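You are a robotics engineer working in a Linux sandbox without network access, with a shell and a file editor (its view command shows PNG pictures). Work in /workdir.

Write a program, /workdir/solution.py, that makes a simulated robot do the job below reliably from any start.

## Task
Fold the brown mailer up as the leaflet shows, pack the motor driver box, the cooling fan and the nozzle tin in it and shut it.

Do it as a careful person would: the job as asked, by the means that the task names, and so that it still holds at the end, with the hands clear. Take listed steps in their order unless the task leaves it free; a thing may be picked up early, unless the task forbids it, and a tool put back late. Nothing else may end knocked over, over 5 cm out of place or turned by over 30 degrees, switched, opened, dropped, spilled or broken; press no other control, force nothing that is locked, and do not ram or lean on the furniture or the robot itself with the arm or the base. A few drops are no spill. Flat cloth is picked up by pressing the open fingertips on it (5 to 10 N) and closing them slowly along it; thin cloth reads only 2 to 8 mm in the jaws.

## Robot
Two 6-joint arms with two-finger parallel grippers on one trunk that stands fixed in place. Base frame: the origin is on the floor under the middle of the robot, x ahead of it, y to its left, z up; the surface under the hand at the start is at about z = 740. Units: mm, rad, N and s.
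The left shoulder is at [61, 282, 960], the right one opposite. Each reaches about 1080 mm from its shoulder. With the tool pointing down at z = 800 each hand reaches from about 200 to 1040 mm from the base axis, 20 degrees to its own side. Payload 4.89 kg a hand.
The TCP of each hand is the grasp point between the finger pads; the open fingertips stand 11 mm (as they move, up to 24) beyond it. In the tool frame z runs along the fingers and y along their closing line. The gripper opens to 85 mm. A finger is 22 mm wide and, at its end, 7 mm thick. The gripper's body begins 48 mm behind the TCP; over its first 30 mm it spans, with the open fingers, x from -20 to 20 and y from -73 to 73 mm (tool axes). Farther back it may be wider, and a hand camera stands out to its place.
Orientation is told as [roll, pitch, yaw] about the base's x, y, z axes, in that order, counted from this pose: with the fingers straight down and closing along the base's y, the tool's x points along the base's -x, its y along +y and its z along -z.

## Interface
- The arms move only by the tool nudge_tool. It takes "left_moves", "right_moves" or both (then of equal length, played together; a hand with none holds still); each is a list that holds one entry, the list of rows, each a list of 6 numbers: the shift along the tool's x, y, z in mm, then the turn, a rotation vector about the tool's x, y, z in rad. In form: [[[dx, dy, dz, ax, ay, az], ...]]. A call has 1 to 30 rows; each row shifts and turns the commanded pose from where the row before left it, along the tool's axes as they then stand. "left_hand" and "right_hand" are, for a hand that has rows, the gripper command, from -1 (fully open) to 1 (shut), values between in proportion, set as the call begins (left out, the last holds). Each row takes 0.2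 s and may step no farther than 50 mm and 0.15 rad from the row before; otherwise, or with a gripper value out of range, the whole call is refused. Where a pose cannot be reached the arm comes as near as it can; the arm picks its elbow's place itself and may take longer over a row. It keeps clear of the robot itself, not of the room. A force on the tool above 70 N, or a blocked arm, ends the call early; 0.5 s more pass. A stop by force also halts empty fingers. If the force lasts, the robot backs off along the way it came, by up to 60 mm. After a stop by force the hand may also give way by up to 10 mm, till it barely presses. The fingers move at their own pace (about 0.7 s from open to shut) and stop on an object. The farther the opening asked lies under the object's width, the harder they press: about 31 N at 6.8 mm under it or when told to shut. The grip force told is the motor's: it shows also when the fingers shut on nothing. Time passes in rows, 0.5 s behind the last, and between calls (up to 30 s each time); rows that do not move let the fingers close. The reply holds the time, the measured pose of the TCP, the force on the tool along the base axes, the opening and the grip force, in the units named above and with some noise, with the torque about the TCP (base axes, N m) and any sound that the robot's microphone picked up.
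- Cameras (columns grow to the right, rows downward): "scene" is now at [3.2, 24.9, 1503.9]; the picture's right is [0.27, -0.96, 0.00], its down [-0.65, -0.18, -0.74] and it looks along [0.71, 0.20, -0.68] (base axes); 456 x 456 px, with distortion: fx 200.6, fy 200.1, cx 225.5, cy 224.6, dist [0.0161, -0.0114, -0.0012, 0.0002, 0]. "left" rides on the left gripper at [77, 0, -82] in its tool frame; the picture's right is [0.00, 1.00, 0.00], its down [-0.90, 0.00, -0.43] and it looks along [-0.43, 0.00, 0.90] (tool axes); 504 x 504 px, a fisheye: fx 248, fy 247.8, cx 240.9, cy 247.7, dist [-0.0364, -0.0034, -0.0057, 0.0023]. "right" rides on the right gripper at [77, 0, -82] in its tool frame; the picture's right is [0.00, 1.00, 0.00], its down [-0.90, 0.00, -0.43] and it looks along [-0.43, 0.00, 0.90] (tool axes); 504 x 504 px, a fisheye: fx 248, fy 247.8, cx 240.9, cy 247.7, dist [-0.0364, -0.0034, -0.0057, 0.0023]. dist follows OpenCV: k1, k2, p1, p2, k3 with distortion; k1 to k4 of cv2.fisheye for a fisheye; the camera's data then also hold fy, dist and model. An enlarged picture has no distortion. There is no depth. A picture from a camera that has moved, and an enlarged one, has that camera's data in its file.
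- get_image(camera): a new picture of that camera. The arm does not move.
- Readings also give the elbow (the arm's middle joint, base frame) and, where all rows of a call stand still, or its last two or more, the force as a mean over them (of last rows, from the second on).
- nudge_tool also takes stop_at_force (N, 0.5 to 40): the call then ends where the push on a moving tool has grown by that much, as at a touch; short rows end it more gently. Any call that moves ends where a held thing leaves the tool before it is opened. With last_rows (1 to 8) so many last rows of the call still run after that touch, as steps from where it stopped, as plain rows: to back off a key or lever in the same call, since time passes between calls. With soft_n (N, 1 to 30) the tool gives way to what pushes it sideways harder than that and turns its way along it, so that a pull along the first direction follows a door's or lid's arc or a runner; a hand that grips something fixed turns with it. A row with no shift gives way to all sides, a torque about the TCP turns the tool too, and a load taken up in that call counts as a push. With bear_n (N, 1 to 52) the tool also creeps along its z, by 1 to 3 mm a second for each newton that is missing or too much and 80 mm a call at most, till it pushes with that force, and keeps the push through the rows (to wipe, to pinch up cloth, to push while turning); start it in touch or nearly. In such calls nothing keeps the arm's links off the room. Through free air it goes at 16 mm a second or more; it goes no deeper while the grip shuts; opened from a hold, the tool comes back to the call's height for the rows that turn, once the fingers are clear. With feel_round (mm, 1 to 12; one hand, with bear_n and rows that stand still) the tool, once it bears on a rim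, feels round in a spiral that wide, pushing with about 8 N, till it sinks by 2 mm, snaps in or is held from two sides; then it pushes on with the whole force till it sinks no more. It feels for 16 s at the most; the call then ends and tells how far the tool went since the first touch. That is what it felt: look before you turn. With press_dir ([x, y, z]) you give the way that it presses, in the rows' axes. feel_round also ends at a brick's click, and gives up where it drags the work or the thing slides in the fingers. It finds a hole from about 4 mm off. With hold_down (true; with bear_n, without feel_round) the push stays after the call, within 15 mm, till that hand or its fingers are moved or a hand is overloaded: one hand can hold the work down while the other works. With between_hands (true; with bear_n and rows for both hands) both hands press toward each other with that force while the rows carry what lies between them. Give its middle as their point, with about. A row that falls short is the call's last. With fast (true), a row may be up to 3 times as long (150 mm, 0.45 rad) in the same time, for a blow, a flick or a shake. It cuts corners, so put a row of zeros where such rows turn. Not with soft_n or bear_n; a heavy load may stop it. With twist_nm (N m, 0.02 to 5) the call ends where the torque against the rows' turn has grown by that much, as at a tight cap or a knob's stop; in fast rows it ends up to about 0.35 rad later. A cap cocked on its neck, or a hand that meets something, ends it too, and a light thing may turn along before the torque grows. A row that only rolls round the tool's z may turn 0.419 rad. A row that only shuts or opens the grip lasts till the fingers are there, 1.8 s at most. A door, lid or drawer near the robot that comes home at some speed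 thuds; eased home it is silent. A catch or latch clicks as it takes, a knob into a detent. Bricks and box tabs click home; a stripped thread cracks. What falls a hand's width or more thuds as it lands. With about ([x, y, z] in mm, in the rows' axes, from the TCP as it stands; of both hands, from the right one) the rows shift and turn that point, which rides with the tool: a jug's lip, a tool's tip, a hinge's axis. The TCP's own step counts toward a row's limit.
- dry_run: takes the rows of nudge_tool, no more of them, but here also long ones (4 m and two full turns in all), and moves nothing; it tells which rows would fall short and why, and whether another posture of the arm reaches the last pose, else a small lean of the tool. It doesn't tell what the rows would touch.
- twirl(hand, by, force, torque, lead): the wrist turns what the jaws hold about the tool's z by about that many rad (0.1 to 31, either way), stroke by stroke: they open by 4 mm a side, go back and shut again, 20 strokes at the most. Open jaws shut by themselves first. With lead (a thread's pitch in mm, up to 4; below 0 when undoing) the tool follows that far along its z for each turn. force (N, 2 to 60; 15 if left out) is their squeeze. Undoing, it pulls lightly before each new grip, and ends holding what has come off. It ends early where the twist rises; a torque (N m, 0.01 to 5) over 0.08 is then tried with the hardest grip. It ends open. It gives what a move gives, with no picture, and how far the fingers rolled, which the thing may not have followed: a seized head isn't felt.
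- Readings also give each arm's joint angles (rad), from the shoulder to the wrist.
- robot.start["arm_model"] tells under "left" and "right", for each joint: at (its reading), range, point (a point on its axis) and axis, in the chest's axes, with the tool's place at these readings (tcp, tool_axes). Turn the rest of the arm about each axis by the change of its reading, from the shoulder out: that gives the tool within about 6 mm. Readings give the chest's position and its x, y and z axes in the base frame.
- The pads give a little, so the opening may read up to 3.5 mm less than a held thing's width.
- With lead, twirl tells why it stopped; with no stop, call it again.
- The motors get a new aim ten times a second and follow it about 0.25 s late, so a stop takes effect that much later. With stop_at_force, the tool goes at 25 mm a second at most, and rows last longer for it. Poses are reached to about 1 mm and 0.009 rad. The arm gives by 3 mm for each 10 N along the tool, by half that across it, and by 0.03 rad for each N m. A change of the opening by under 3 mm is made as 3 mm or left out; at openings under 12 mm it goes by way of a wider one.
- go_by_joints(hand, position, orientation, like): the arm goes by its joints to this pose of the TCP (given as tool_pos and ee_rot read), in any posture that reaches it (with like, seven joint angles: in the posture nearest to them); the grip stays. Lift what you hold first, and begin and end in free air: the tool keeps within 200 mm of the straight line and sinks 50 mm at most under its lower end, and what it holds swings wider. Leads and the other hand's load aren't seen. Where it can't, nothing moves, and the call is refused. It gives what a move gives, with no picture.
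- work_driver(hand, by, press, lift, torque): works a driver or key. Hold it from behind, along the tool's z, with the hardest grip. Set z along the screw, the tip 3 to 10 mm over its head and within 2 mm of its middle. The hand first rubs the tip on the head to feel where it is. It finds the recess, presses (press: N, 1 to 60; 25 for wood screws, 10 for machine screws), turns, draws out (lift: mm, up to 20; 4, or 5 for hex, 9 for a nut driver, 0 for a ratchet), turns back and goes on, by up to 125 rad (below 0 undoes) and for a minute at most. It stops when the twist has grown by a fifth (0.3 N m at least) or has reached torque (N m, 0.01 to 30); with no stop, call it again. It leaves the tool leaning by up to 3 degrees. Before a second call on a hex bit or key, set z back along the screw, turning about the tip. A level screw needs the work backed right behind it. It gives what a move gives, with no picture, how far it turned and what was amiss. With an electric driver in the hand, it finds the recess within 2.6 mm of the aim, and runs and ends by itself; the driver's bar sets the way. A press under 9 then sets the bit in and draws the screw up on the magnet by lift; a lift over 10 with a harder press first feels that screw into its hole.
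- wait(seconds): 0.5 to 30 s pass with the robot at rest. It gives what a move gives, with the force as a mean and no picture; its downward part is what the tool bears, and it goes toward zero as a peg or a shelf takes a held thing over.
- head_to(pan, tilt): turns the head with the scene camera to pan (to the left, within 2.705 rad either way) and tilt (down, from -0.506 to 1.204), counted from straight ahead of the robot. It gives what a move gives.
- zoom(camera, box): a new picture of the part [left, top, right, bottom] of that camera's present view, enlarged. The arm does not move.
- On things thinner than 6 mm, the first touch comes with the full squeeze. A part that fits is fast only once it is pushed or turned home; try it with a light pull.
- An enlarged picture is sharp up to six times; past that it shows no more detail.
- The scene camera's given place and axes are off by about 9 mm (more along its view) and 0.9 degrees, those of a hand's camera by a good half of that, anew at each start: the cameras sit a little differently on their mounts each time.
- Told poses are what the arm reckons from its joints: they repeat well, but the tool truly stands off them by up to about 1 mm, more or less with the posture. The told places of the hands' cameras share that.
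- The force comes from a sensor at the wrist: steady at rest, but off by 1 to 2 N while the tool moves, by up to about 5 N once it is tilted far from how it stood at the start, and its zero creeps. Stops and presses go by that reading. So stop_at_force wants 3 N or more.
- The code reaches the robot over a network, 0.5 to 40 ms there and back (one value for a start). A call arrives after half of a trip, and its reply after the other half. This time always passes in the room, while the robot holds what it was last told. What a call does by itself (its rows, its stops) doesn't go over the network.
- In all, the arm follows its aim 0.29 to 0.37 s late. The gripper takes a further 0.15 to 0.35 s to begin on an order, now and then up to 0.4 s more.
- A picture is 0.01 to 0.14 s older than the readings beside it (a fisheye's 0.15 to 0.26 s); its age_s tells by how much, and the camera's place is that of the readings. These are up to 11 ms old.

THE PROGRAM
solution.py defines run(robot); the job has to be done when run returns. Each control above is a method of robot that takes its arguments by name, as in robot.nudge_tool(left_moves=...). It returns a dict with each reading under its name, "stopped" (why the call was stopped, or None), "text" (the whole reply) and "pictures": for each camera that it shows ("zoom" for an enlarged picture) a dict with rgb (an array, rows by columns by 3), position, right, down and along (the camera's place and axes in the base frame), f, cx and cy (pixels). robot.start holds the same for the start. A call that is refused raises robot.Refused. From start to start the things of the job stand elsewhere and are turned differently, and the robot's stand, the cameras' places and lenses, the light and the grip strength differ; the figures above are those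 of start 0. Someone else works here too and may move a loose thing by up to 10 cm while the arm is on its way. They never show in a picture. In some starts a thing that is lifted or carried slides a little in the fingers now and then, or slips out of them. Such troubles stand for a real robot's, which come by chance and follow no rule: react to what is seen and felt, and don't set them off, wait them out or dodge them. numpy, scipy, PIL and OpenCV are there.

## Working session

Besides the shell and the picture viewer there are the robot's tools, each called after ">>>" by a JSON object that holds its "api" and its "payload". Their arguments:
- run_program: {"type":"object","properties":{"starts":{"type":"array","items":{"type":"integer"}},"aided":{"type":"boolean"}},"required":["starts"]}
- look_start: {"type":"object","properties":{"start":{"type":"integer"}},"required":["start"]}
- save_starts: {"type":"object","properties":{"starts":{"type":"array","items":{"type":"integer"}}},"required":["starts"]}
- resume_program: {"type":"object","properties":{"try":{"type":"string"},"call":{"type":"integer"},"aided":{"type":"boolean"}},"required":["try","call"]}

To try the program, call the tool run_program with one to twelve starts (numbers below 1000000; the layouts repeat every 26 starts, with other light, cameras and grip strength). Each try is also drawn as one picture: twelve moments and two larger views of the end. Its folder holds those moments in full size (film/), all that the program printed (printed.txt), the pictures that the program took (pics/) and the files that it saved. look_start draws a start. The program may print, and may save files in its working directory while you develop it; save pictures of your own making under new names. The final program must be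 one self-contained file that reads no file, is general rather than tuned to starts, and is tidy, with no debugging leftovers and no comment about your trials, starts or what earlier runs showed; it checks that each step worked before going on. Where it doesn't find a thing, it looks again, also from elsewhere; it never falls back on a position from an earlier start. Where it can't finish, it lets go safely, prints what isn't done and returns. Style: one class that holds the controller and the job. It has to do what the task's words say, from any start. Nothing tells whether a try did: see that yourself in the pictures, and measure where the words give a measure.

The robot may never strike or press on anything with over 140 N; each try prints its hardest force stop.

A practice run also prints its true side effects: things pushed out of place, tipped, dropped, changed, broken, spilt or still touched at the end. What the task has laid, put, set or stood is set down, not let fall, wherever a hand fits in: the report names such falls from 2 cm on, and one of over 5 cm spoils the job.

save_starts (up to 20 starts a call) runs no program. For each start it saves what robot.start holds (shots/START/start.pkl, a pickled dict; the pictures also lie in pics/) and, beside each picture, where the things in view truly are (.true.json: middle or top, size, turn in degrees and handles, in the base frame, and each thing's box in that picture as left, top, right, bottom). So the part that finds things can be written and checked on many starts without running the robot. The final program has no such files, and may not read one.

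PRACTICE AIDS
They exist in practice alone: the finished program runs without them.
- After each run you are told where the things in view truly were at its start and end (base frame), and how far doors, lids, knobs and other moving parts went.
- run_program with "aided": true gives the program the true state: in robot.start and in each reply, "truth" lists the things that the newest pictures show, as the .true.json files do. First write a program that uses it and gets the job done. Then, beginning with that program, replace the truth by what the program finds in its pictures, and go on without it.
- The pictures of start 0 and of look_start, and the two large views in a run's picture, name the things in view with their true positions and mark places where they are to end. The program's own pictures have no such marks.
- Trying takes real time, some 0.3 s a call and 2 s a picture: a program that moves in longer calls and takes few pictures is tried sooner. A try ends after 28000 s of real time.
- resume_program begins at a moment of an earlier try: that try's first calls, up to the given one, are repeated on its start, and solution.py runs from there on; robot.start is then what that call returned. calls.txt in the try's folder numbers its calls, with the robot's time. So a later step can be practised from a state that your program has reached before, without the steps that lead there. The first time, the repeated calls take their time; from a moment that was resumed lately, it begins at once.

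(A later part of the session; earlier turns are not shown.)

```bash
cd /workdir && cat dev/fold.py dev/lid.py
```

```text
class Folding(Handling):
    def pin(self, side):
        """Lets this hand hold the half-built tray down while the other works on its own side."""
        if f"{HAND[side]}_outer" in self.locked:
            self.hold(side, RIDGE, attitude(), 0, 42)
        else:
            self.hold(side, (45, 29, 2), attitude(0, 25, -15), 0, 42)

    def expect(self, name, angle, least):
        """Looks whether a crease has stayed bent."""
        self.locate(**{name: angle})
        if self.angles[name] < least:
            raise Setback(f"the {name.replace('_', ' ')} stands at only {self.angles[name]:.0f} degrees")

    def pinch(self, side):
        self.still(side, 1, 0)
        self.log('pinched', side)
        if not 1 < self.width(side) < 8:
            raise Setback("the card is not between the fingers")

    def peel(self, side, name, edge, azimuth, length, angle, finger=1, newtons=8):
        """Bends a flat flap up by pushing one fingertip against its edge, so that it stays a little raised."""
        if self.angles.get(name, 0) > 16:
            return
        edge, out = vec(*edge, 0), vec(cos(azimuth), sin(azimuth), 0)
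        att = attitude(azimuth if finger > 0 else azimuth + 180, 6, azimuth)
        self.go(side, [(edge + 7 * out + 50 * UP, att), (edge + 7 * out + 8 * UP, att, 25)], 40, finger=finger)
        self.settle(side)
        self.go(side, [(edge + 7 * out - 1.3 * UP, att, 5), (edge - 1.5 * out - 1.3 * UP, att, 4.5)], finger=finger)
        self.bear(side, -out, newtons, rows=5)
        self.log('edge', side, finger)
        start = self.tip(side, finger, aimed=True)
        steps = [2, 5, 9, 14, *np.linspace(20, angle, int((angle - 20) / 6) + 1)]
        arc = [(start + length * ((cos(a) - 1) * out + sin(a) * UP), att) for a in steps]
        self.bear(side, -out * cos(angle / 2) - UP * sin(angle / 2), newtons, arc, finger=finger)
        self.log('peeled', side, finger)
        off = self.tip(side, finger, aimed=True) + 15 * out + 8 * UP
        self.go(side, [(off, att), (edge + 14 * out + 55 * UP, att)], finger=finger)
        self.settle(side)
        self.expect(name, 21, 13)

    def lid_side(self):
        """The side whose hand has the shorter way to its wing of the lid."""
        return min(HAND, key=lambda side: np.linalg.norm(in_base(self.place, vec(side * 380, 290, 0))[:2] - SHOULDER[side]))

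    def lift_back(self, side):
        """Takes the lid by a wing and carries the back wall past upright with it."""
        def carry(back, lid):
            point, rot = on_panel("right_wing", {"back": back, "lid": lid, "right_wing": 28}, 109, 189)
            return point, rot @ attitude(20, 90, 20)
        self.go(side, [((180, 150, 150), attitude())], 40)
        self.peel(side, f"{HAND[side]}_wing", (137, 191), 0, 60, 52, newtons=7)
        wedge = carry(0, 0)[1]
        self.go(side, [((150, 200, 30), wedge), ((145, 198, 12), wedge), ((112, 190, 13), wedge, 15)], finger=1)
        self.go(side, [carry(6, 0)], step=10)
        self.pinch(side)
        self.go(side, [carry(back, -0.33 * (back - 6)) for back in range(12, 103, 6)])
        self.log('carried', side)
        self.go(side, [carry(back, lid) for back, lid in ((90, -27), (75, -20), (60, -15), (50, -12))])
        self.still(side, 1, 40)
        point, att = carry(50, -12)
        self.go(side, [(point - 50 * att[:, 2], att)])
        self.angles["lid"] = -8
        self.expect("back", 42, 25)

    def raise_back(self):
        """Presses the back wall far over, so that it springs back to nearly upright."""
        def stick(lean, toward):
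            return attitude(toward - 90, lean, toward)

        def behind(back, lean, toward, u=64, gap=0.0):
            return against("back", {"back": back}, u, 114.5, stick(lean, toward), gap)
        side = self.lid_side()
        self.hold(-side, (0, -35, 2), attitude(0, 15, -90), 85, 42)
        if self.angles.get("back", 0) < 25:
            self.lift_back(side)
        self.go(side, [((165, 160, 90), stick(64, 20)), ((160, 160, 35), stick(66, 20))], 0)
        self.settle(side)
        self.go(side, [((64, 150, 35), stick(66, 20))], step=25)
        self.go(side, [((64, 140, 70), stick(68, 24)), ((64, 112, 98), stick(66, 33)), ((64, 85, 105), stick(64, 35))], step=12)
        sweep = [behind(80, 62, 38), behind(95, 58, 42, 60), behind(110, 52, 48, 52), behind(125, 46, 55, 44), behind(138, 40, 62, 38)]
        self.go(side, sweep, step=12)
        self.bear(side, -UP, 42, rows=20)
        self.log('pressed', side)
        away = [behind(85, 60, 40, 64, 10), ((90, 125, 55), stick(62, 35)), ((170, 125, 55), stick(62, 25))]
        self.go(side, sweep[:0:-1] + away, step=20)
        self.settle(side)
        self.angles.update(left_back_ear=-20, right_back_ear=-20, lid=-27)
        self.expect("back", 76, 68)

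    def raise_front(self):
        def under(front):
            return on_panel("front", {"front": front}, 30, -116.5, 0)[0], wedge

        def push(front, lean, gap=0.0):
            return against("front", {"front": front}, 30, -116.5, attitude(90, lean, -90), gap)
        wedge = attitude(90, 60, -90)
        if 1 in self.holding:
            self.rest(-1, 1)
        self.pin(-1)
        self.go(1, [((190, 0, 130), attitude(20, 30, 0)), ((60, -135, 130), attitude(90, 6, -90))], 40)
        self.peel(1, "front", (30, -125.5), -90, 69, 55, finger=-1)
        self.go(1, [((30, -139, 25), wedge), ((30, -132, 12), wedge), ((30, -110, 13), wedge)], finger=-1, step=15)
        self.go(1, [under(a) for a in range(30, 111, 10)] + [((30, -110, 62), wedge)], finger=-1)
        self.go(1, [push(55, 60, 15)], 0)
        sweep = [push(a, 60 - (a - 60) * 0.5) for a in range(60, 141, 10)]
        self.go(1, sweep)
        self.bear(1, -UP, 36, rows=20)
        self.log('pressed', 1)
        self.go(1, sweep[:2:-1] + [push(80, 50, 15), ((45, -115, 55), attitude(80, 50, -80))])
        self.settle(1)
        self.angles.update(left_front_ear=-41, right_front_ear=-41)
        self.expect("front", 88, 76)

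    def fold_ear(self, side, wall):
        """Pushes an ear flat against its wall; it springs back to square."""
        def push(ear, gap=0.0):
            toward = end * np.interp(ear, (5, 20, 110, 170), (15, 0, 0, -27))
            att = attitude(toward, np.interp(ear, (90, 150), (50, 35)), toward)
            return against(f"right_{wall}_ear", {wall: 84, f"right_{wall}_ear": ear}, 123, end * 71, att, gap)
        end = 1 if wall == "back" else -1
        att = push(-15)[1]
        self.pin(-side)
        self.go(side, [((170, end * 118, 50), att), ((152, end * 116, 20), att), ((114, end * 112, 16), att)], 0)
        self.go(side, [push(ear) for ear in (*range(-15, 162, 16), 170, 170)], step=14)
        self.log(wall + ' ear', side)
        self.go(side, [push(150, 2), push(125, 3), push(100, 5), push(75, 8), ((165, end * 20, 45), attitude(0, 50, 0))])
        self.expect(f"{HAND[side]}_{wall}_ear", 88, 70)

    def straighten_front(self, side):
        def push(front, gap=0.0):
            return against("front", {"front": front}, 60, -112, attitude(45, 45, -45), gap)
        self.go(side, [((150, -85, 70), attitude(20, 45, -20)), push(78, 15)], 0)
        self.go(side, [push(78), push(86), push(94), push(94)], step=8)
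        self.go(side, [push(80, 12), ((160, -80, 70), attitude(20, 45, -20))])

    def curl_side(self, side):
        """Lifts the inner wall's free edge and leads it over the tray, so that the side stays curled."""
        wedge = attitude(0, 60, 0)
        curl = [(207, 35, 60), (196, 60, 60), (178, 80, 60), (155, 98, 60), (130, 110, 60), (105, 114, 55), (80, 112, 50),
                (60, 104, 45), (45, 90, 40), (36, 72, 35), (36, 55, 30)]
        curl = [((u, 0, z), attitude(0, lean, 0)) for u, z, lean in curl]
        self.go(side, [((240, 0, 70), attitude(0, 6, 0))], 40)
        self.peel(side, f"{HAND[side]}_inner", (230.5, 0), 0, 69.5, 70)
        self.go(side, [((244, 0, 25), wedge), ((238, 0, 11), wedge), ((207, 0, 12), wedge)] + curl, finger=1, step=15)
        self.log('curled', side, 1)
        self.go(side, curl[-2:4:-1] + [((160, 0, 115), wedge), ((185, 0, 45), wedge)], finger=1, step=30)
        self.angles.update({f"{HAND[side]}_inner": 58, f"{HAND[side]}_top": 5})
        self.log('curl rest')
        self.expect(f"{HAND[side]}_outer", 40, 20)

    def pinch_side(self, side):
        """Raises the outer wall and works the jaws down over it and the inner wall."""
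        roll = [(165, 0, 35, 60), (128, 5, 40, 60), (112, 10, 52, 60), (100, 15, 57, 60), (91, 20, 58, 55), (90.5, 27, 56, 30),
                (90.5, 27, 50, 10), (90.5, 27, 46, 0)]
        self.go(side, [((u, v, z), attitude(0, lean, 0)) for u, v, z, lean in roll], 56, finger=1, step=15)
        self.log('rolled', side, 1)
        self.let_go(-side, 60)
        for opening, pace, way in ((56, 7, [(70.5, 46)]), (40, 5, [(70.5, 46), (70.5, 46), (70.5, 38), (77.5, 30)]),
                                   (26, 4, [(77.5, 30), (77.5, 30), (77.5, 25), (81, 20)]), (0, 3, [(85.2, 20)] * 5)):
            self.go(side, [((u, 27, z), attitude()) for u, z in way], opening, pace)
        self.log('side pinched', side)
        self.angles.update({f"{HAND[side]}_outer": 90, f"{HAND[side]}_top": 53, f"{HAND[side]}_inner": 125})
        if not 6 < self.width(side) < 30:
            raise Setback(f"the {HAND[side]} walls are not between the fingers")

    def lock_side(self, side):
        """One hand keeps the inner wall's foot over the slots while the other presses the tabs home."""
        other, slant, inward = -side, attitude(0, 46, 0), vec(-1, 0, 0)
        self.go(other, [((10, -15, 100), attitude(0, 25, 0)), ((-10, -15, 80), slant)], 0)
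        self.locate()
        self.correct_sight(side, self.tip(side)[0] + self.width(side) / 2 - 89.7)
        self.go(other, [((-45, -15, 40), slant), ((-66, -15, 16), slant, 20), ((-73, -15, 13), slant, 4)])
        self.settle(other)
        self.bear(other, inward, 10, rows=7)
        self.log('foot', other); self.log('  jaws', side)
        self.bear(other, -UP, 20, rows=8, hold_down=True)
        clicks = self.clicks
        self.go(side, [((85, 27, 20), attitude())] * 3 + [((85, 27, 92), attitude(), 25)], 20)
        self.go(side, [((*RIDGE[:2], 88), attitude())] * 2 + [((*RIDGE[:2], 78), attitude(), 6)], 0)
        self.bear(side, -UP, 10, rows=6)
        self.holding[side] = RIDGE
        for _ in range(3):
            self.bear(side, -UP, 28, rows=6, hold_down=True)
            self.log('28', side)
            if self.clicks == clicks:
                self.go(other, [(self.tip(other) + (-1, 0, 2.5), slant, 5)])
                self.bear(other, inward, 10, rows=5)
            self.bear(side, -UP, 50, rows=8, hold_down=True)
            self.log('50', side)
            self.go(other, [(self.tip(other) + (2.5, 0, 1), slant, 5)] * 3)
            if self.clicks > clicks:
                break
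        else:
            raise Setback(f"the {HAND[side]} tabs did not click")
        self.go(other, [((-55, -10, 22), slant, 15), ((-10, 0, 90), slant), ((90, 0, 130), attitude(0, 25, 0))])
        self.log('locked', side)

    def close_side(self, side):
        self.pin(-side)
        if self.angles.get(f"{HAND[side]}_outer", 0) < 20:
            self.straighten_front(side)
            self.curl_side(side)
        self.pinch_side(side)
        self.lock_side(side)
        square = [f"{HAND[side]}_{name}" for name in ("outer", "top", "inner", "front_ear", "back_ear")]
        self.angles.update(dict.fromkeys(square, 90), front=89, back=89 if self.locked else 85)
        self.locked.update(square + ["front", "back"] * bool(self.locked))
        self.locate()


class Shutting(Folding):
    def on_lid(self, name, angles, u, v, z, att):
        point, rot = on_panel(name, {**self.angles, **angles}, u, v, z)
        return point, rot @ att

    def crease_tuck(self):
        """Bends the tuck flap over, and with it brings the lid upright."""
        def grip(lid, tuck, away=0.0):
            return self.on_lid("tuck", {"lid": lid, "tuck": tuck}, 42 + 0.77 * away, 262 + 0.64 * away, HALF, attitude(40, 90, 40))
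        side = self.lid_side()
        self.brace(-side)
        self.locate(lid=self.angles["lid"])
        lid, tuck = self.angles["lid"], self.angles.get("tuck", 0)
        self.go(side, [((200, 120, 250), attitude(0, 30, 30))])
        self.go(side, [grip(lid, tuck, 75), grip(lid, tuck, 60)], 50)
        self.go(side, [grip(lid, tuck)], step=20)
        self.pinch(side)
        self.go(side, [grip(lid, a) for a in np.linspace(tuck, 112, 15)[1:]])
        self.go(side, [grip(lid + (38 - lid) * t, 112 - 66 * t) for t in np.linspace(0.1, 1, 10)])
        self.log('lid bent', side)
        self.go(side, [grip(38 - 38 * t, 46 + 10 * t) for t in np.linspace(0.2, 1, 5)])
        self.still(side, 1, 30)
        self.go(side, [grip(0, 56, 70)], step=25)
        self.angles["tuck"] = 55
        self.expect("lid", 0, -15)
        self.expect("tuck", 55, 40)

    def fold_wing(self, side):
        """Bends a wing over between the fingers and then squeezes it flat on the lid; it springs back to square."""
        def grip(wing, away=0.0):
            return self.on_lid("right_wing", {"right_wing": wing}, 110 + 0.57 * away, 188 + 0.82 * away, HALF, attitude(55, 90, 55))

        def astride(u, z, pace=None):
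            return (*self.on_lid("lid", {}, u, 184 + 0.25 * (u - 42), z, attitude(26, 90, 26)), pace)
        name = f"{HAND[side]}_wing"
        self.let_go(side, 60)
        self.go(side, [((215, 50, 210), attitude(0, 55, 10))])
        self.brace(-side)
        self.locate(**{"lid": self.angles["lid"], name: self.angles.get(name, 0)})
        wing = self.angles[name]
        self.go(side, [grip(wing, 75), grip(wing, 60)], 56)
        self.go(side, [grip(wing)], step=20)
        self.go(side, [grip(wing)] * 4 + [grip(a) for a in np.linspace(wing, 120, 15)[1:]], 7)
        self.log('wing bent', side)
        self.go(side, [grip(a) for a in range(112, 55, -8)])
        self.still(side, 1, 36)
        self.go(side, [grip(56, 65)], step=25)
        self.expect(name, 56, 42)
        self.go(side, [astride(155, 45), astride(135, 27), astride(105, 27, 15), astride(80, 27, 8), astride(44, 27, 12)], finger=-1)
        self.log('wing 140', side)
        self.go(side, [astride(44, HALF, 3)] + [astride(44, HALF)] * 6, 0)
        self.log('wing flat', side)
        flat = 5 < self.width(side) < 12
        self.go(side, [astride(44, 9, 3), astride(44, 9), astride(100, 9, 14), astride(170, 9)], 36)
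        self.expect(name, 94, 78)
        if not flat:
            raise Setback(f"the {HAND[side]} wing was not squeezed flat")

    def shut_lid(self):
        """One finger lowers the lid while the other keeps the tuck flap bent in; then the lid is pressed home."""
        def on_top(lid, back, lean):
            return self.on_lid("lid", {"lid": lid}, 0, 235.1 - back, 0, np.eye(3))[0], attitude(90, lean, -90)

        def astride(lid, tuck, reach):
            front = self.on_lid("tuck", {"lid": lid, "tuck": tuck}, 0, 235.1 + reach, 0, np.eye(3))[0]
            corner, rot = self.on_lid("lid", {"lid": lid}, 0, 235.1, 0, np.eye(3))
            _, along, below = (front - corner) @ rot
            back = math.sqrt(56 ** 2 - below ** 2) - along
            _, ahead, up = front - on_top(lid, back, 0)[0]
            return on_top(lid, back, math.degrees(math.atan2(-up, -ahead)))
        self.brace(1)
        self.go(-1, [((190, 40, 260), attitude(30, 50, 20)), ((80, 40, 300), attitude(70, 10, 0))])
        if self.angles["lid"] < 65:
            begin = min(self.angles["lid"] - 12, 30)
            point, att = on_top(begin, 15, 0)
            self.go(-1, [(point + 85 * UP, att), (point, att, 20)], 85, finger=1)
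            self.go(-1, [on_top(lid, 15, -0.47 * max(lid, 0)) for lid in np.linspace(begin, 38, 14)], finger=1)
            self.go(-1, [(*on_top(38, 15, -18), 5)] * 2, 56, finger=1)
            bend = [astride(47, tuck, 47) for tuck in (*range(55, 106, 5), 109, 113)]
            self.go(-1, [on_top(47, 15, -9)] + bend, finger=1, step=6)
            self.log('tuck 113', -1)
            self.go(-1, [astride(lid, 113, 47 - (lid - 47) * 0.42) for lid in (50, 53, 56, 59, 62, 66)], finger=1)
            self.log('lid 66', -1)
            down = ((68, 15), (72, 10), (77, 5), (82, 0), (86, -3), (90, -4))
            self.go(-1, [on_top(lid, 48, lean) for lid, lean in down], finger=1, step=4)
            self.log('lid 90', -1)
            self.let_go(-1, 40)
        self.go(-1, [((0, -40, 125), attitude(90)), ((0, -40, 95), attitude(90), 15)], 0)
        self.bear(-1, -UP, 12, rows=14)
        self.log('lid pressed', -1)
        home = self.tip(-1)[2] < 75
        self.let_go(-1, 70)
        self.let_go(1, 60)
        self.rest(1, -1)
        self.angles["tuck"] = 90
        self.expect("lid", 90, 85)
        if not home:
            raise Setback("the lid does not go home")

    def withdraw(self):
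        """Sets down what is carried and draws both hands back the way they point, the one that holds the mailer last."""
        for side in sorted(HAND, key=lambda side: side in self.holding):
            hand = HAND[side]
            with contextlib.suppress(Setback):
                if side in self.holding:
                    self.let_go(side, 80)
                elif self.load and self.load[1] == side:
                    self.put_back()
                elif self.pose(hand)[0][2] < TABLE + 260:
                    pos, rot = self.pose(hand)
                    gripping = self.width(side) > self.opening[hand] + 1.5 or 0 < self.opening[hand] < 12
                    wider = min(85, self.width(side) + 14) if gripping else None
                    self.move({hand: [(pos, rot)] * 3 + [(pos - 90 * rot[:, 2], rot)]}, 15, {hand: wider})
            with contextlib.suppress(Setback):
                if self.table:
                    self.rest(side)
        self.load = None

    def insist(self, step, *args):
        """Does a step; if it goes wrong, lets go, looks anew and does it again."""
        for _ in range(TRIES - 1):
            try:
                return step(*args)
            except Setback as trouble:
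                print(f"Trying again, because {trouble}.")
                self.log('trouble'); self.snap()
                self.withdraw()
                if step != self.survey:
                    self.locate(**{name: self.angles.get(name, 0) for name in PANELS if name not in self.locked | {"base"}})
                    self.find_items([name for name in ITEMS if name not in self.packed], self.overview())
        return step(*args)

    def run(self):
        steps = [("find the mailer and the items", self.survey)]
        steps += [(f"set the {name} aside", self.clear_away, name) for name in ITEMS]
        steps += [("slide the blank within reach", self.drag), ("raise the back wall", self.raise_back), ("raise the front wall", self.raise_front)]
        for side, hand in HAND.items():
            steps += [(f"fold the {hand} {wall} ear in", self.fold_ear, side, wall) for wall in ("front", "back")]
            steps += [(f"roll and lock the {hand} side", self.close_side, side)]
        steps += [(f"pack the {name}", self.stow, name) for name in ITEMS]
        steps += [("fold the tuck flap", self.crease_tuck)]
        steps += [(f"fold the {hand} wing", self.fold_wing, side) for side, hand in HAND.items()]
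        steps += [("shut the lid", self.shut_lid)]
        steps = self.pick_steps(steps)
        for done, (what, step, *args) in enumerate(steps):
            self.log('STEP ' + what)
            try:
                self.insist(step, *args)
            except (Setback, self.robot.Refused) as trouble:
                print(f"Stopped, because {trouble}. Not done: {'; '.join(what for what, *_ in steps[done:])}.")
                self.log('trouble'); self.snap()
                self.withdraw()
                return
        print("The mailer is folded, packed and shut.")
```

```bash
cd /workdir && cat dev/see.py dev/items.py
```

```text
class Seeing(Motion):
    @property
    def place(self):
        return vec(*self.origin[:2], self.yaw)

    def look(self, camera, centre=None, half=0):
        """A new picture; the scene camera's can be enlarged about a place."""
        if centre is None:
            picture = self.robot.get_image(camera=camera)["pictures"][camera]
        else:
            wide = {**self.wide, "frame": np.eye(3)}
            size = len(wide["rgb"])
            reach = int(np.clip(wide["f"] * half / ((centre - wide["position"]) @ wide["along"]), size / 12, size / 2 - 1))
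            x, y = (int(value) for value in np.clip(pixels(wide, centre, self.mounts[camera]), reach, size - 1 - reach))
            picture = self.robot.zoom(camera=camera, box=[x - reach, y - reach, x + reach, y + reach])["pictures"]["zoom"]
        frame = np.eye(3) if camera == "scene" else self.pose(camera)[1]
        position = np.array(picture["position"]) + self.bias
        return {**picture, "rgb": picture["rgb"].astype(np.float32), "position": position, "camera": camera, "frame": frame}

    def correct_sight(self, side, miss):
        """Shifts what the cameras show toward where a hand has felt a side wall."""
        shift = spin(self.yaw) @ vec(side * 0.6 * np.clip(miss, -3, 3), 0, 0)
        self.bias, self.origin = self.bias + shift, self.origin + shift
        self.log(f'miss {miss:.1f}')

    def pause(self):
        self.reading = self.robot.wait(seconds=0.5)

    def look_at_mailer(self, half=300):
        return self.look("scene", in_base(self.place, vec(0, 60, 30)), half)

    def rest(self, *sides, ahead=10, aside=330):
        """Lifts these hands to where their cameras overlook the table on either side of the mailer."""
        heading, edge, end = self.table
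        for side in sides:
            if side in self.holding:
                self.let_go(side, 60)
            pos, rot = self.aim[HAND[side]]
            across = max((spin(heading).T @ self.origin)[1] - side * aside, end + 170)
            spot = spin(heading) @ vec(edge + ahead, across, TABLE + 330)
            spot[:2] = SHOULDER[side] + (spot[:2] - SHOULDER[side]) * min(1, 800 / np.linalg.norm(spot[:2] - SHOULDER[side]))
            lifted = (vec(*pos[:2], max(pos[2], TABLE + 230)), rot)
            self.move({HAND[side]: [lifted, (spot, spin(heading) @ DOWN)]}, openings={HAND[side]: 85})

    def find_blank(self):
        """Looks for the flat blank with the head, which turns if need be."""
        pan, tilt = self.reading["head pan, tilt"]
        for aside in (0, 0.5, -0.5):
            if aside:
                self.reading = self.robot.head_to(pan=pan + aside, tilt=tilt)
            self.wide = self.look("scene")
            centre = vec(750 * math.cos(pan + aside), 750 * math.sin(pan + aside), TABLE)
            score, place = search_mailer(self.wide, self.mounts["scene"], {}, centre, 450, range(-180, 180, 5))
            if score > 0.5:
                self.origin, self.yaw = vec(*place[:2], TABLE), place[2]
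                return
        raise Setback("the mailer is not in sight")

    def own_fit(self, view):
        """The blank's pose as one picture alone has it."""
        mount = self.mounts[view["camera"]]
        place = search_mailer(view, mount, {}, self.origin, 70, self.yaw + np.arange(-6, 7, 3))[1]
        return fit([view], self.mounts, place, {})[0]

    def calibrate(self):
        """Finds how the cameras sit on their mounts from pictures of the flat blank, and returns these pictures."""
        views = [self.look_at_mailer()]
        for side, hand in HAND.items():
            middle = in_base(self.place, vec(0, 40, 0))
            dx, dy = middle[:2] - SHOULDER[side]
            bearing = math.degrees(math.atan2(dy, dx))
            reach = min(math.hypot(dx, dy), 800)
            for back, aside, height, roll in ((150, 0, 230, 0), (20, 110, 270, 70), (20, -110, 270, -70)):
                spot = vec(*SHOULDER[side], TABLE + height) + spin(bearing) @ vec(reach - back, aside, 0)
                self.move({hand: [(spot, spin(bearing + roll) @ DOWN)]})
                self.pause()
                views.append(self.look(hand))
            self.rest(side)
        views.append(self.look_at_mailer())
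        own = [self.own_fit(view) for view in views]
        if np.abs(own[0] - own[-1]).max() > 2:
            raise Setback("the mailer was moved")
        edges = [find_edges(view, self.mounts[view["camera"]], place, {}, 3) for view, place in zip(views, own)]
        place, mounts = np.median(own, 0), self.mounts
        for slack in (20, 4, 1):
            place, _, mounts, _ = solve(views, edges, mounts, place, {}, (), tuple(mounts), slack)
        place, _, mounts, count = fit(views, mounts, place, {}, (), tuple(mounts), (4, 3))
        if count < 400:
            raise Setback("the blank's outline is not clear")
        self.origin, self.yaw, self.mounts = vec(*place[:2], TABLE), place[2], mounts
        self.log(f'calibrated {count}')
        return views

    def map_table(self, views):
        self.spots = grid(self.origin, 800, 5)
        self.bare = bare_table(views, self.mounts, self.spots)
        self.table = table_frame(self.spots[self.bare > 0][:, :2])

    def overview(self):
        self.pause()
        return [self.look("left"), self.look("right")] + [self.look("scene", self.origin + (80, aside, 0), 380) for aside in (-300, 300)]

    def match(self, name, view, centre, half, step, lift=0.0):
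        mount = self.mounts[view["camera"]]
        return search_item(name, view, mount, grown(silhouette(view, mount, self.place, self.angles), 2), centre, half, step, lift)

    def find_items(self, names, views):
        """Notes where most pictures show each of these items."""
        for name in names:
            self.places.pop(name, None)
            found = [self.match(name, view, self.origin + (60, 0, 0), 620, 4) for view in views]
            found = [hit for hit in found if hit[0] > 0.5 and all(np.linalg.norm(hit[1] - other) > 35 for other, _ in self.places.values())]
            votes = [sum(other[0] - 0.5 for other in found if np.linalg.norm(hit[1] - other[1]) < 25) + hit[0] for hit in found]
            if found:
                self.places[name] = found[int(np.argmax(votes))][1:]

    def whereabouts(self, name):
        """Where an item lies; if that is not known, the hands look for it from several places."""
        for ahead, aside in ((10, 330), (60, 150), (160, 300), (60, 480)):
            if name not in self.places:
                self.rest(1, -1, ahead=ahead, aside=aside)
                self.find_items([name], self.overview())
        if name not in self.places:
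            raise Setback(f"the {name} is not in sight")
        return self.places[name][0]

    def survey(self):
        self.move({hand: [(vec(*self.aim[hand][0][:2], TABLE + 390), self.aim[hand][1])] for hand in HAND.values()})
        self.find_blank()
        self.map_table(self.overview())
        self.rest(1, -1)
        views = self.calibrate() + self.overview()
        self.map_table(views)
        self.find_items(ITEMS, views[1:])

    def agreement(self, views, angles):
        """How much more card than table the pictures show where the mailer would be."""
        return sum(float((view["evidence"] * silhouette(view, self.mounts[view["camera"]], self.place, angles)).sum()) for view in views)

    def locate(self, **expected):
        """Measures the mailer's pose and the named creases, whose likely angles are given; returns how far it has moved."""
        self.angles.update(expected)
        self.pause()
        views = [self.look_at_mailer(), self.look("left"), self.look("right")]
        for view in views:
            _, card, table = colours(view["rgb"])
            view["evidence"] = card.astype(np.float32) - table
        believed = self.place
        guess = search_mailer(views[0], self.mounts["scene"], self.angles, believed, 130, believed[2] + np.arange(-60, 61, 4))[1]
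        if np.linalg.norm((guess - believed) * (1, 1, 2)) > 10:
            stayed, moved = (fit(views, self.mounts, place, self.angles) for place in (believed, guess))
            if moved[3] > 1.5 * stayed[3] + 20:
                self.origin, self.yaw = vec(*moved[0][:2], TABLE), moved[0][2]
        for name, angle in expected.items():
            trials = np.arange(-60, 99, 3)
            scores = [self.agreement(views, {**self.angles, name: trial}) - 1.5 * abs(trial - angle) for trial in trials]
            self.angles[name] = float(trials[np.argmax(scores)])
        free = [name for name, angle in self.angles.items() if abs(angle) > 3 and name not in self.locked]
        place, angles, _, count = fit(views, self.mounts, self.place, self.angles, free)
        self.origin, self.yaw = vec(*place[:2], TABLE), place[2]
        self.angles.update({name: angles[name] for name in expected})
        self.report(views, count, expected)
        if count < 50:
            raise Setback("the mailer's outline is not clear")
        return np.linalg.norm((place - believed) * (1, 1, 2))


def heading_of(rot):
    """The way a downward hand's camera faces."""
    return math.degrees(math.atan2(-rot[0, 1], rot[1, 1]))


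def wrapped(degrees, period=360):
    return (degrees + period / 2) % period - period / 2


class Handling(Seeing):
    def hold(self, side, point, att, opening, newtons, via=()):
        """Presses the mailer on the table, without a sideways push that would make it creep."""
        if self.holding.get(side) == point:
            return
        if side in self.holding:
            self.let_go(side)
        u, v, z = point
        hover = ((u, v, max(90, z + 30)), att)
        self.go(side, [*via, hover], opening)
        if self.locate() > 25:
            raise Setback("the mailer was moved")
        self.go(side, [hover, ((u, v, z + 14), att, 30), ((u, v, z + 6), att, 8)])
        unloaded = self.force(side)
        self.holding[side] = point
        self.go(side, [(point, att, 6)])
        self.bear(side, -UP, newtons, rows=5, hold_down=True)
        ease = 0.25 * (self.force(side) - unloaded) * (1, 1, 0)
        self.bear(side, -UP, newtons, [(self.tip(side, aimed=True) + ease, att)] * 3, hold_down=True)
        self.log('held', side)
        if abs(self.tip(side)[2] - z) > 6 or self.locate() > 12:
            raise Setback("the holding hand is not on its place")

    def brace(self, side):
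        """Holds the tray by the top of a side wall, clear of the lid's way."""
        self.hold(side, (83.5, -10, 77), attitude(0, 70, 0), 0, 32, [((150, -15, 135), attitude(0, 60, 0))])

    @staticmethod
    def nearer_side(spot):
        return min(HAND, key=lambda side: np.linalg.norm(spot[:2] - SHOULDER[side]))

    @staticmethod
    def grip_pose(name, spot, heading, lean, height=0.0, tilt=0.0):
        """Pose of a hand that holds an item whose underside is this high above a spot of the table."""
        frame = spin(heading) @ turn((1, 0, 0), tilt)
        rot = frame @ turn((0, -1, 0), lean) @ DOWN
        pinch = vec(*spot[:2], TABLE + height) + frame[:, 2] * (12 + lean / 20)
        return pinch - rot[:, 2] * (tip_reach(ITEMS[name][1]) - 5.5), rot

    def grip_heading(self, name, wanted):
        """A heading near the wanted one at which the jaws fit the item and miss its neighbours."""
        spot, yaw = self.places[name]

        def cost(heading):
            fingers = [spot + sign * 45 * vec(-sin(heading), cos(heading)) for sign in (1, -1)]
            gaps = [np.linalg.norm(finger - other) for key, (other, _) in self.places.items() if key != name for finger in fingers]
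            return abs(heading - wanted) + 10 * max(0, 58 - min(gaps + [99]))
        return min((wanted + wrapped(yaw + k - wanted) for k in range(0, 360, {DRIVER: 180, FAN: 90, TIN: 15}[name])), key=cost)

    def pick(self, name, side, wanted, lean):
        """Finds the item from close by, grips it and lifts it a little."""
        hand, width = HAND[side], ITEMS[name][1]
        height = 110
        self.rest(-side)
        for _ in range(6):
            spot, heading = self.places[name][0], self.grip_heading(name, wanted)
            above = self.grip_pose(name, spot, heading, lean, height)
            pos, rot = self.aim[hand]
            level = max(pos[2], above[0][2])
            self.move({hand: [(vec(pos[0], pos[1], level), rot), (vec(*above[0][:2], level), above[1]), above]}, openings={hand: 76})
            self.pause()
            view = self.look(hand)
            score, seen, yaw = self.match(name, view, spot, 150, 2)
            score, seen, yaw = self.match(name, view, seen, 6, 1)
            self.log(f'{name} {score:.2f}', item=(name, seen, yaw))
            if score < 0.55:
                raise Setback(f"the {name} is not where it was seen")
            self.places[name] = (seen, yaw)
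            if height < 50 and np.linalg.norm(seen - spot) < 8 and abs(self.grip_heading(name, heading) - heading) < 12:
                break
            height = 40 if np.linalg.norm(seen - spot) < 30 else 110
        heading = self.grip_heading(name, heading)
        self.move({hand: [self.grip_pose(name, seen, heading, lean, 16)]}, 15)
        if self.move({hand: [self.grip_pose(name, seen, heading, lean)]}, 6, stop_at_force=12):
            raise Setback(f"the fingers met something beside the {name}")
        self.still(side, 1, width - 9)
        if not self.holds(name, side):
            raise Setback(f"the {name} is not in the jaws")
        self.load = (name, side, seen, heading, lean)
        self.move({hand: [self.grip_pose(name, seen, heading, lean, 24)]}, 12, carrying=True)

    def holds(self, name, side):
        return abs(self.width(side) - ITEMS[name][1] + 1.5) < 4

    def set_down(self, spot, heading, floor=0.0, tilt=0.0, room=20):
        """Lowers the carried item till it touches, and opens the jaws."""
        name, side, _, _, lean = self.load
        hand = HAND[side]
        self.pause()
        self.move({hand: [self.grip_pose(name, spot, heading, lean, floor - 2.5, tilt)]}, 3, carrying=True, stop_at_force=4)
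        early = self.pose(hand)[0][2] - self.grip_pose(name, spot, heading, lean, floor, tilt)[0][2]
        self.log(f'set {early:.1f}', side)
        if not self.holds(name, side):
            raise Setback(f"the {name} slipped out")
        if early > 22:
            raise Setback(f"the {name} came down on something")
        self.still(side, 4, ITEMS[name][1] + room)
        self.load, self.places[name] = None, (spot[:2], heading)
        self.move({hand: [self.grip_pose(name, spot, heading, lean, floor + 24, tilt)]}, 10)

    def put_back(self):
        """Sets the carried item down where it was taken."""
        name, side, spot, heading, lean = self.load
        pos, rot = self.pose(HAND[side])
        above = self.grip_pose(name, spot, heading, lean, 90)
        if self.holds(name, side):
            way = [(vec(*pos[:2], max(pos[2], above[0][2])), rot), above, self.grip_pose(name, spot, heading, lean, 24)]
            self.move({HAND[side]: way}, 25, carrying=True)
            self.set_down(spot, heading)

    def sweep(self, goal):
        """Poses through which the blank is dragged."""
        change = vec(*(goal[:2] - self.origin[:2]), wrapped(goal[2] - self.yaw))
        count = max(1, math.ceil(max(np.linalg.norm(change[:2]) / 15, abs(change[2]) / 4)))
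        return [self.place + change * k / count for k in range(count + 1)]

    def work_place(self):
        heading, edge, end = self.table
        return vec(*(spin(heading) @ vec(max(690, edge + 78), max(15, end + 540), 0))[:2], heading - 100)

    def in_the_way(self, spots):
        """Which of these spots the dragged blank or the folding hands may pass over."""
        goal = self.work_place()
        u, v = np.moveaxis((spots[..., :2] - goal[:2]) @ spin(goal[2])[:2, :2], -1, 0)
        hands = ((np.abs(u) < 320) & (v < 370)) | ((np.abs(u) < 410) & (np.abs(v) < 75))
        outlines = [np.c_[panel[3], np.zeros(len(panel[3]))] for panel in PANELS.values()]
        swept = grown(stencil([in_base(place, outline) - self.origin for place in self.sweep(goal) for outline in outlines], 900, 5), 13)
        row, column = np.moveaxis(np.clip(np.int32((spots[..., :2] - self.origin[:2]) / 5 + 180.5), 0, 360), -1, 0)
        return hands | (swept[row, column] > 0)

    def parking_spot(self, name, side):
        spots = self.spots[cv2.erode(self.bare, grown(np.pad([[1]], 12), 12)) > 0][:, :2]
        heading, _, end = self.table
        good = ~self.in_the_way(spots) & (np.linalg.norm(spots - SHOULDER[side], axis=1) < 800)
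        good &= spots @ (-sin(heading), cos(heading)) > end + 100
        for key, (other, _) in self.places.items():
            good &= (key == name) | (np.linalg.norm(spots - other, axis=1) > 105)
        if not good.any():
            raise Setback(f"there is no room for the {name}")
        return min(spots[good], key=lambda spot: np.linalg.norm(spot - self.places[name][0]))

    def clear_away(self, name):
        """Sets an item aside if it is in the way or hard to reach."""
        spot = self.whereabouts(name)
        side = self.nearer_side(spot)
        dx, dy = spot - SHOULDER[side]
        if math.hypot(dx, dy) < 830 and not self.in_the_way(spot):
            return
        lean = float(np.clip((math.hypot(dx, dy) - 820) / 5, 0, 28))
        self.pick(name, side, math.degrees(math.atan2(dy, dx)), lean)
        spot, heading = self.parking_spot(name, side), self.work_place()[2] + 90
        self.move({HAND[side]: [self.grip_pose(name, spot, heading, lean, 24)]}, 25, carrying=True)
        self.set_down(spot, heading)
        self.let_go(side, 90)
        self.log(f'parked {name}', item=(name, spot, heading))

    def drag(self):
        """Slides the blank, by one outer wall under the open fingertips, to where both hands reach all of it."""
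        def pressing(place, height):
            return in_base(place, vec(wall, 0, 2 * HALF + tip_reach(85) + height)), spin(place[2] + flip) @ DOWN

        def awkwardness(choice):
            spots = np.array([in_base(place, vec(choice[1], 0, 0))[:2] for place in places])
            overhang = self.table[1] + 55 - (spots @ (cos(self.table[0]), sin(self.table[0]))).min()
            return np.linalg.norm(spots - SHOULDER[choice[0]], axis=1).max() + 10 * max(0, overhang)
        for _ in range(8):
            places = self.sweep(self.work_place())
            if np.linalg.norm((places[-1] - places[0]) * (1, 0.6, 4)) < 10:
                self.rest(1, -1)
                return
            side, wall = min(((side, wall) for side in HAND for wall in (-123, 123)), key=awkwardness)
            hand, middle = HAND[side], places[len(places) // 2]
            self.rest(-side)
            dx, dy = middle[:2] - SHOULDER[side]
            flip = 0 if abs(wrapped(middle[2] - math.degrees(math.atan2(dy, dx)))) < 90 else 180
            self.move({hand: [pressing(places[0], 150)]}, openings={hand: 85})
            self.locate()
            places = self.sweep(self.work_place())
            self.move({hand: [pressing(places[0], 15), (*pressing(places[0], -3), 6)]})
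            self.bear(side, -UP, 16, rows=5)
            depth = self.aim[hand][0][2] - pressing(places[0], 0)[0][2]
            start = pressing(places[0], depth)[0]
            extra = min(0.45, 25 / (abs(places[-1][2] - self.yaw) + 1))
            path = [(pos + 0.1 * (pos - start), spin(extra * (place[2] - self.yaw)) @ rot) for place in places for pos, rot in [pressing(place, depth)]]
            self.move({hand: path + path[-1:]})
            self.origin, self.yaw = vec(*places[-1][:2], TABLE), places[-1][2]
            self.log('dragged', side)
            self.let_go(side, 200)
            self.locate()
        raise Setback("the blank does not follow the fingers")

    def in_tray(self, spot):
        return (spot[:2] - self.origin[:2]) @ spin(self.yaw)[:2, :2]

    def lay_in(self, name, side):
        """Carries an item over the wall and sets it on the tray's floor; the first one is then pushed aside."""
        def holding(u, v, height, tilted=0):
            return self.grip_pose(name, in_base(self.place, vec(u, v, 0)), self.yaw + 90, lean, height, tilted)
        hand, (u, v) = HAND[side], SLOTS[name]
        u, lean, tilt = {DRIVER: (-14, 0, 0), FAN: (u, 10, -6), TIN: (u, 0, -4)}[name]
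        self.pick(name, side, self.yaw + 90, lean)
        self.locate()
        self.move({hand: [holding(side * 215, 0, 40), holding(side * 170, 0, 86)]}, 30, carrying=True)
        for _ in range(3):
            self.move({hand: [holding(u * 0.5, v * 0.8, 86, tilt)]}, 30, carrying=True)
            if self.locate() < 5:
                break
        if self.move({hand: [holding(u, v, 45, tilt), holding(u, v, 28, tilt)]}, 5, carrying=True, stop_at_force=10):
            raise Setback(f"the {name} met the tray's wall")
        floor = 2 * HALF + ITEMS[name][1] / 2 * sin(-tilt)
        self.set_down(in_base(self.place, vec(u, v, 0)), self.yaw + 90, floor, tilt, 5)
        self.log(f'opened {name}', side, item=(name, *self.places[name]))
        if name == DRIVER:
            way = [(18, 34, 45)] * 3 + [(31, 30, 8), (31, 8, 8)] + [(SLOTS[name][0] + 38, 8, 5)] * 3 + [(8, 12, 8)]
            self.go(side, [((side * across, v, z), attitude(), pace) for across, z, pace in way], 0)
        self.move({hand: [holding(u * 0.5, v * 0.8, 110)]})

    def shove(self, name, place):
        """Slides an item over the tray's floor to its slot, under the shut fingertips."""
        side = 1 if place[0] > 0 else -1
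        start = np.clip(place, (-42, -30), (42, 30))
        end = np.clip(start + SLOTS[name] - place, (-44, -32), (44, 32))
        self.rest(1, -1)
        self.brace(-side)
        self.go(side, [((side * start[0], start[1], z), attitude()) for z in (150, 50)], 0)
        self.bear(side, -UP, 5, rows=14)
        self.bear(side, -UP, 5, [((side * end[0], end[1], self.tip(side, aimed=True)[2]), attitude(), 3)] * 3)
        self.let_go(side, 130)
        self.rest(1, -1)

    def stray(self, view):
        """A packed item that lies off its slot or in the way of the lid's flaps, and its place in the tray."""
        for name in self.packed:
            score, spot, yaw = self.match(name, view, self.origin, 64, 2, 2 * HALF)
            score, spot, yaw = self.match(name, view, spot, 40, 1, 2 * HALF) if score > 0.5 else (score, spot, yaw)
            self.log(f'in tray {name} {score:.2f} at {self.in_tray(spot)}', item=(name, spot, yaw))
            if score > 0.6:
                self.places[name] = (spot, yaw)
                u, v = (self.in_tray(spot) + (LOOKS[name][1][0][0] @ spin(yaw - self.yaw).T)[:, :2]).T
                if np.abs(u).max() > 70.5 or v.min() < -51.5 or np.linalg.norm(self.in_tray(spot) - SLOTS[name]) > 10:
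                    return name, self.in_tray(spot)
        return None

    def stow(self, name):
        """Packs an item and sees that all packed so far lie where they should."""
        spot = self.places[name][0] if name in self.packed else self.whereabouts(name)
        side = self.nearer_side(spot)
        self.rest(*self.holding)
        if (np.abs(self.in_tray(spot)) > (82, 57)).any():
            self.lay_in(name, side)
        self.packed = list(dict.fromkeys(self.packed + [name]))
        for _ in range(3):
            self.go(side, [((10, 20, 175), attitude())], 85)
            self.locate()
            stray = self.stray(self.look(HAND[side]))
            if not stray:
                break
            self.shove(*stray)
        self.rest(side)
```

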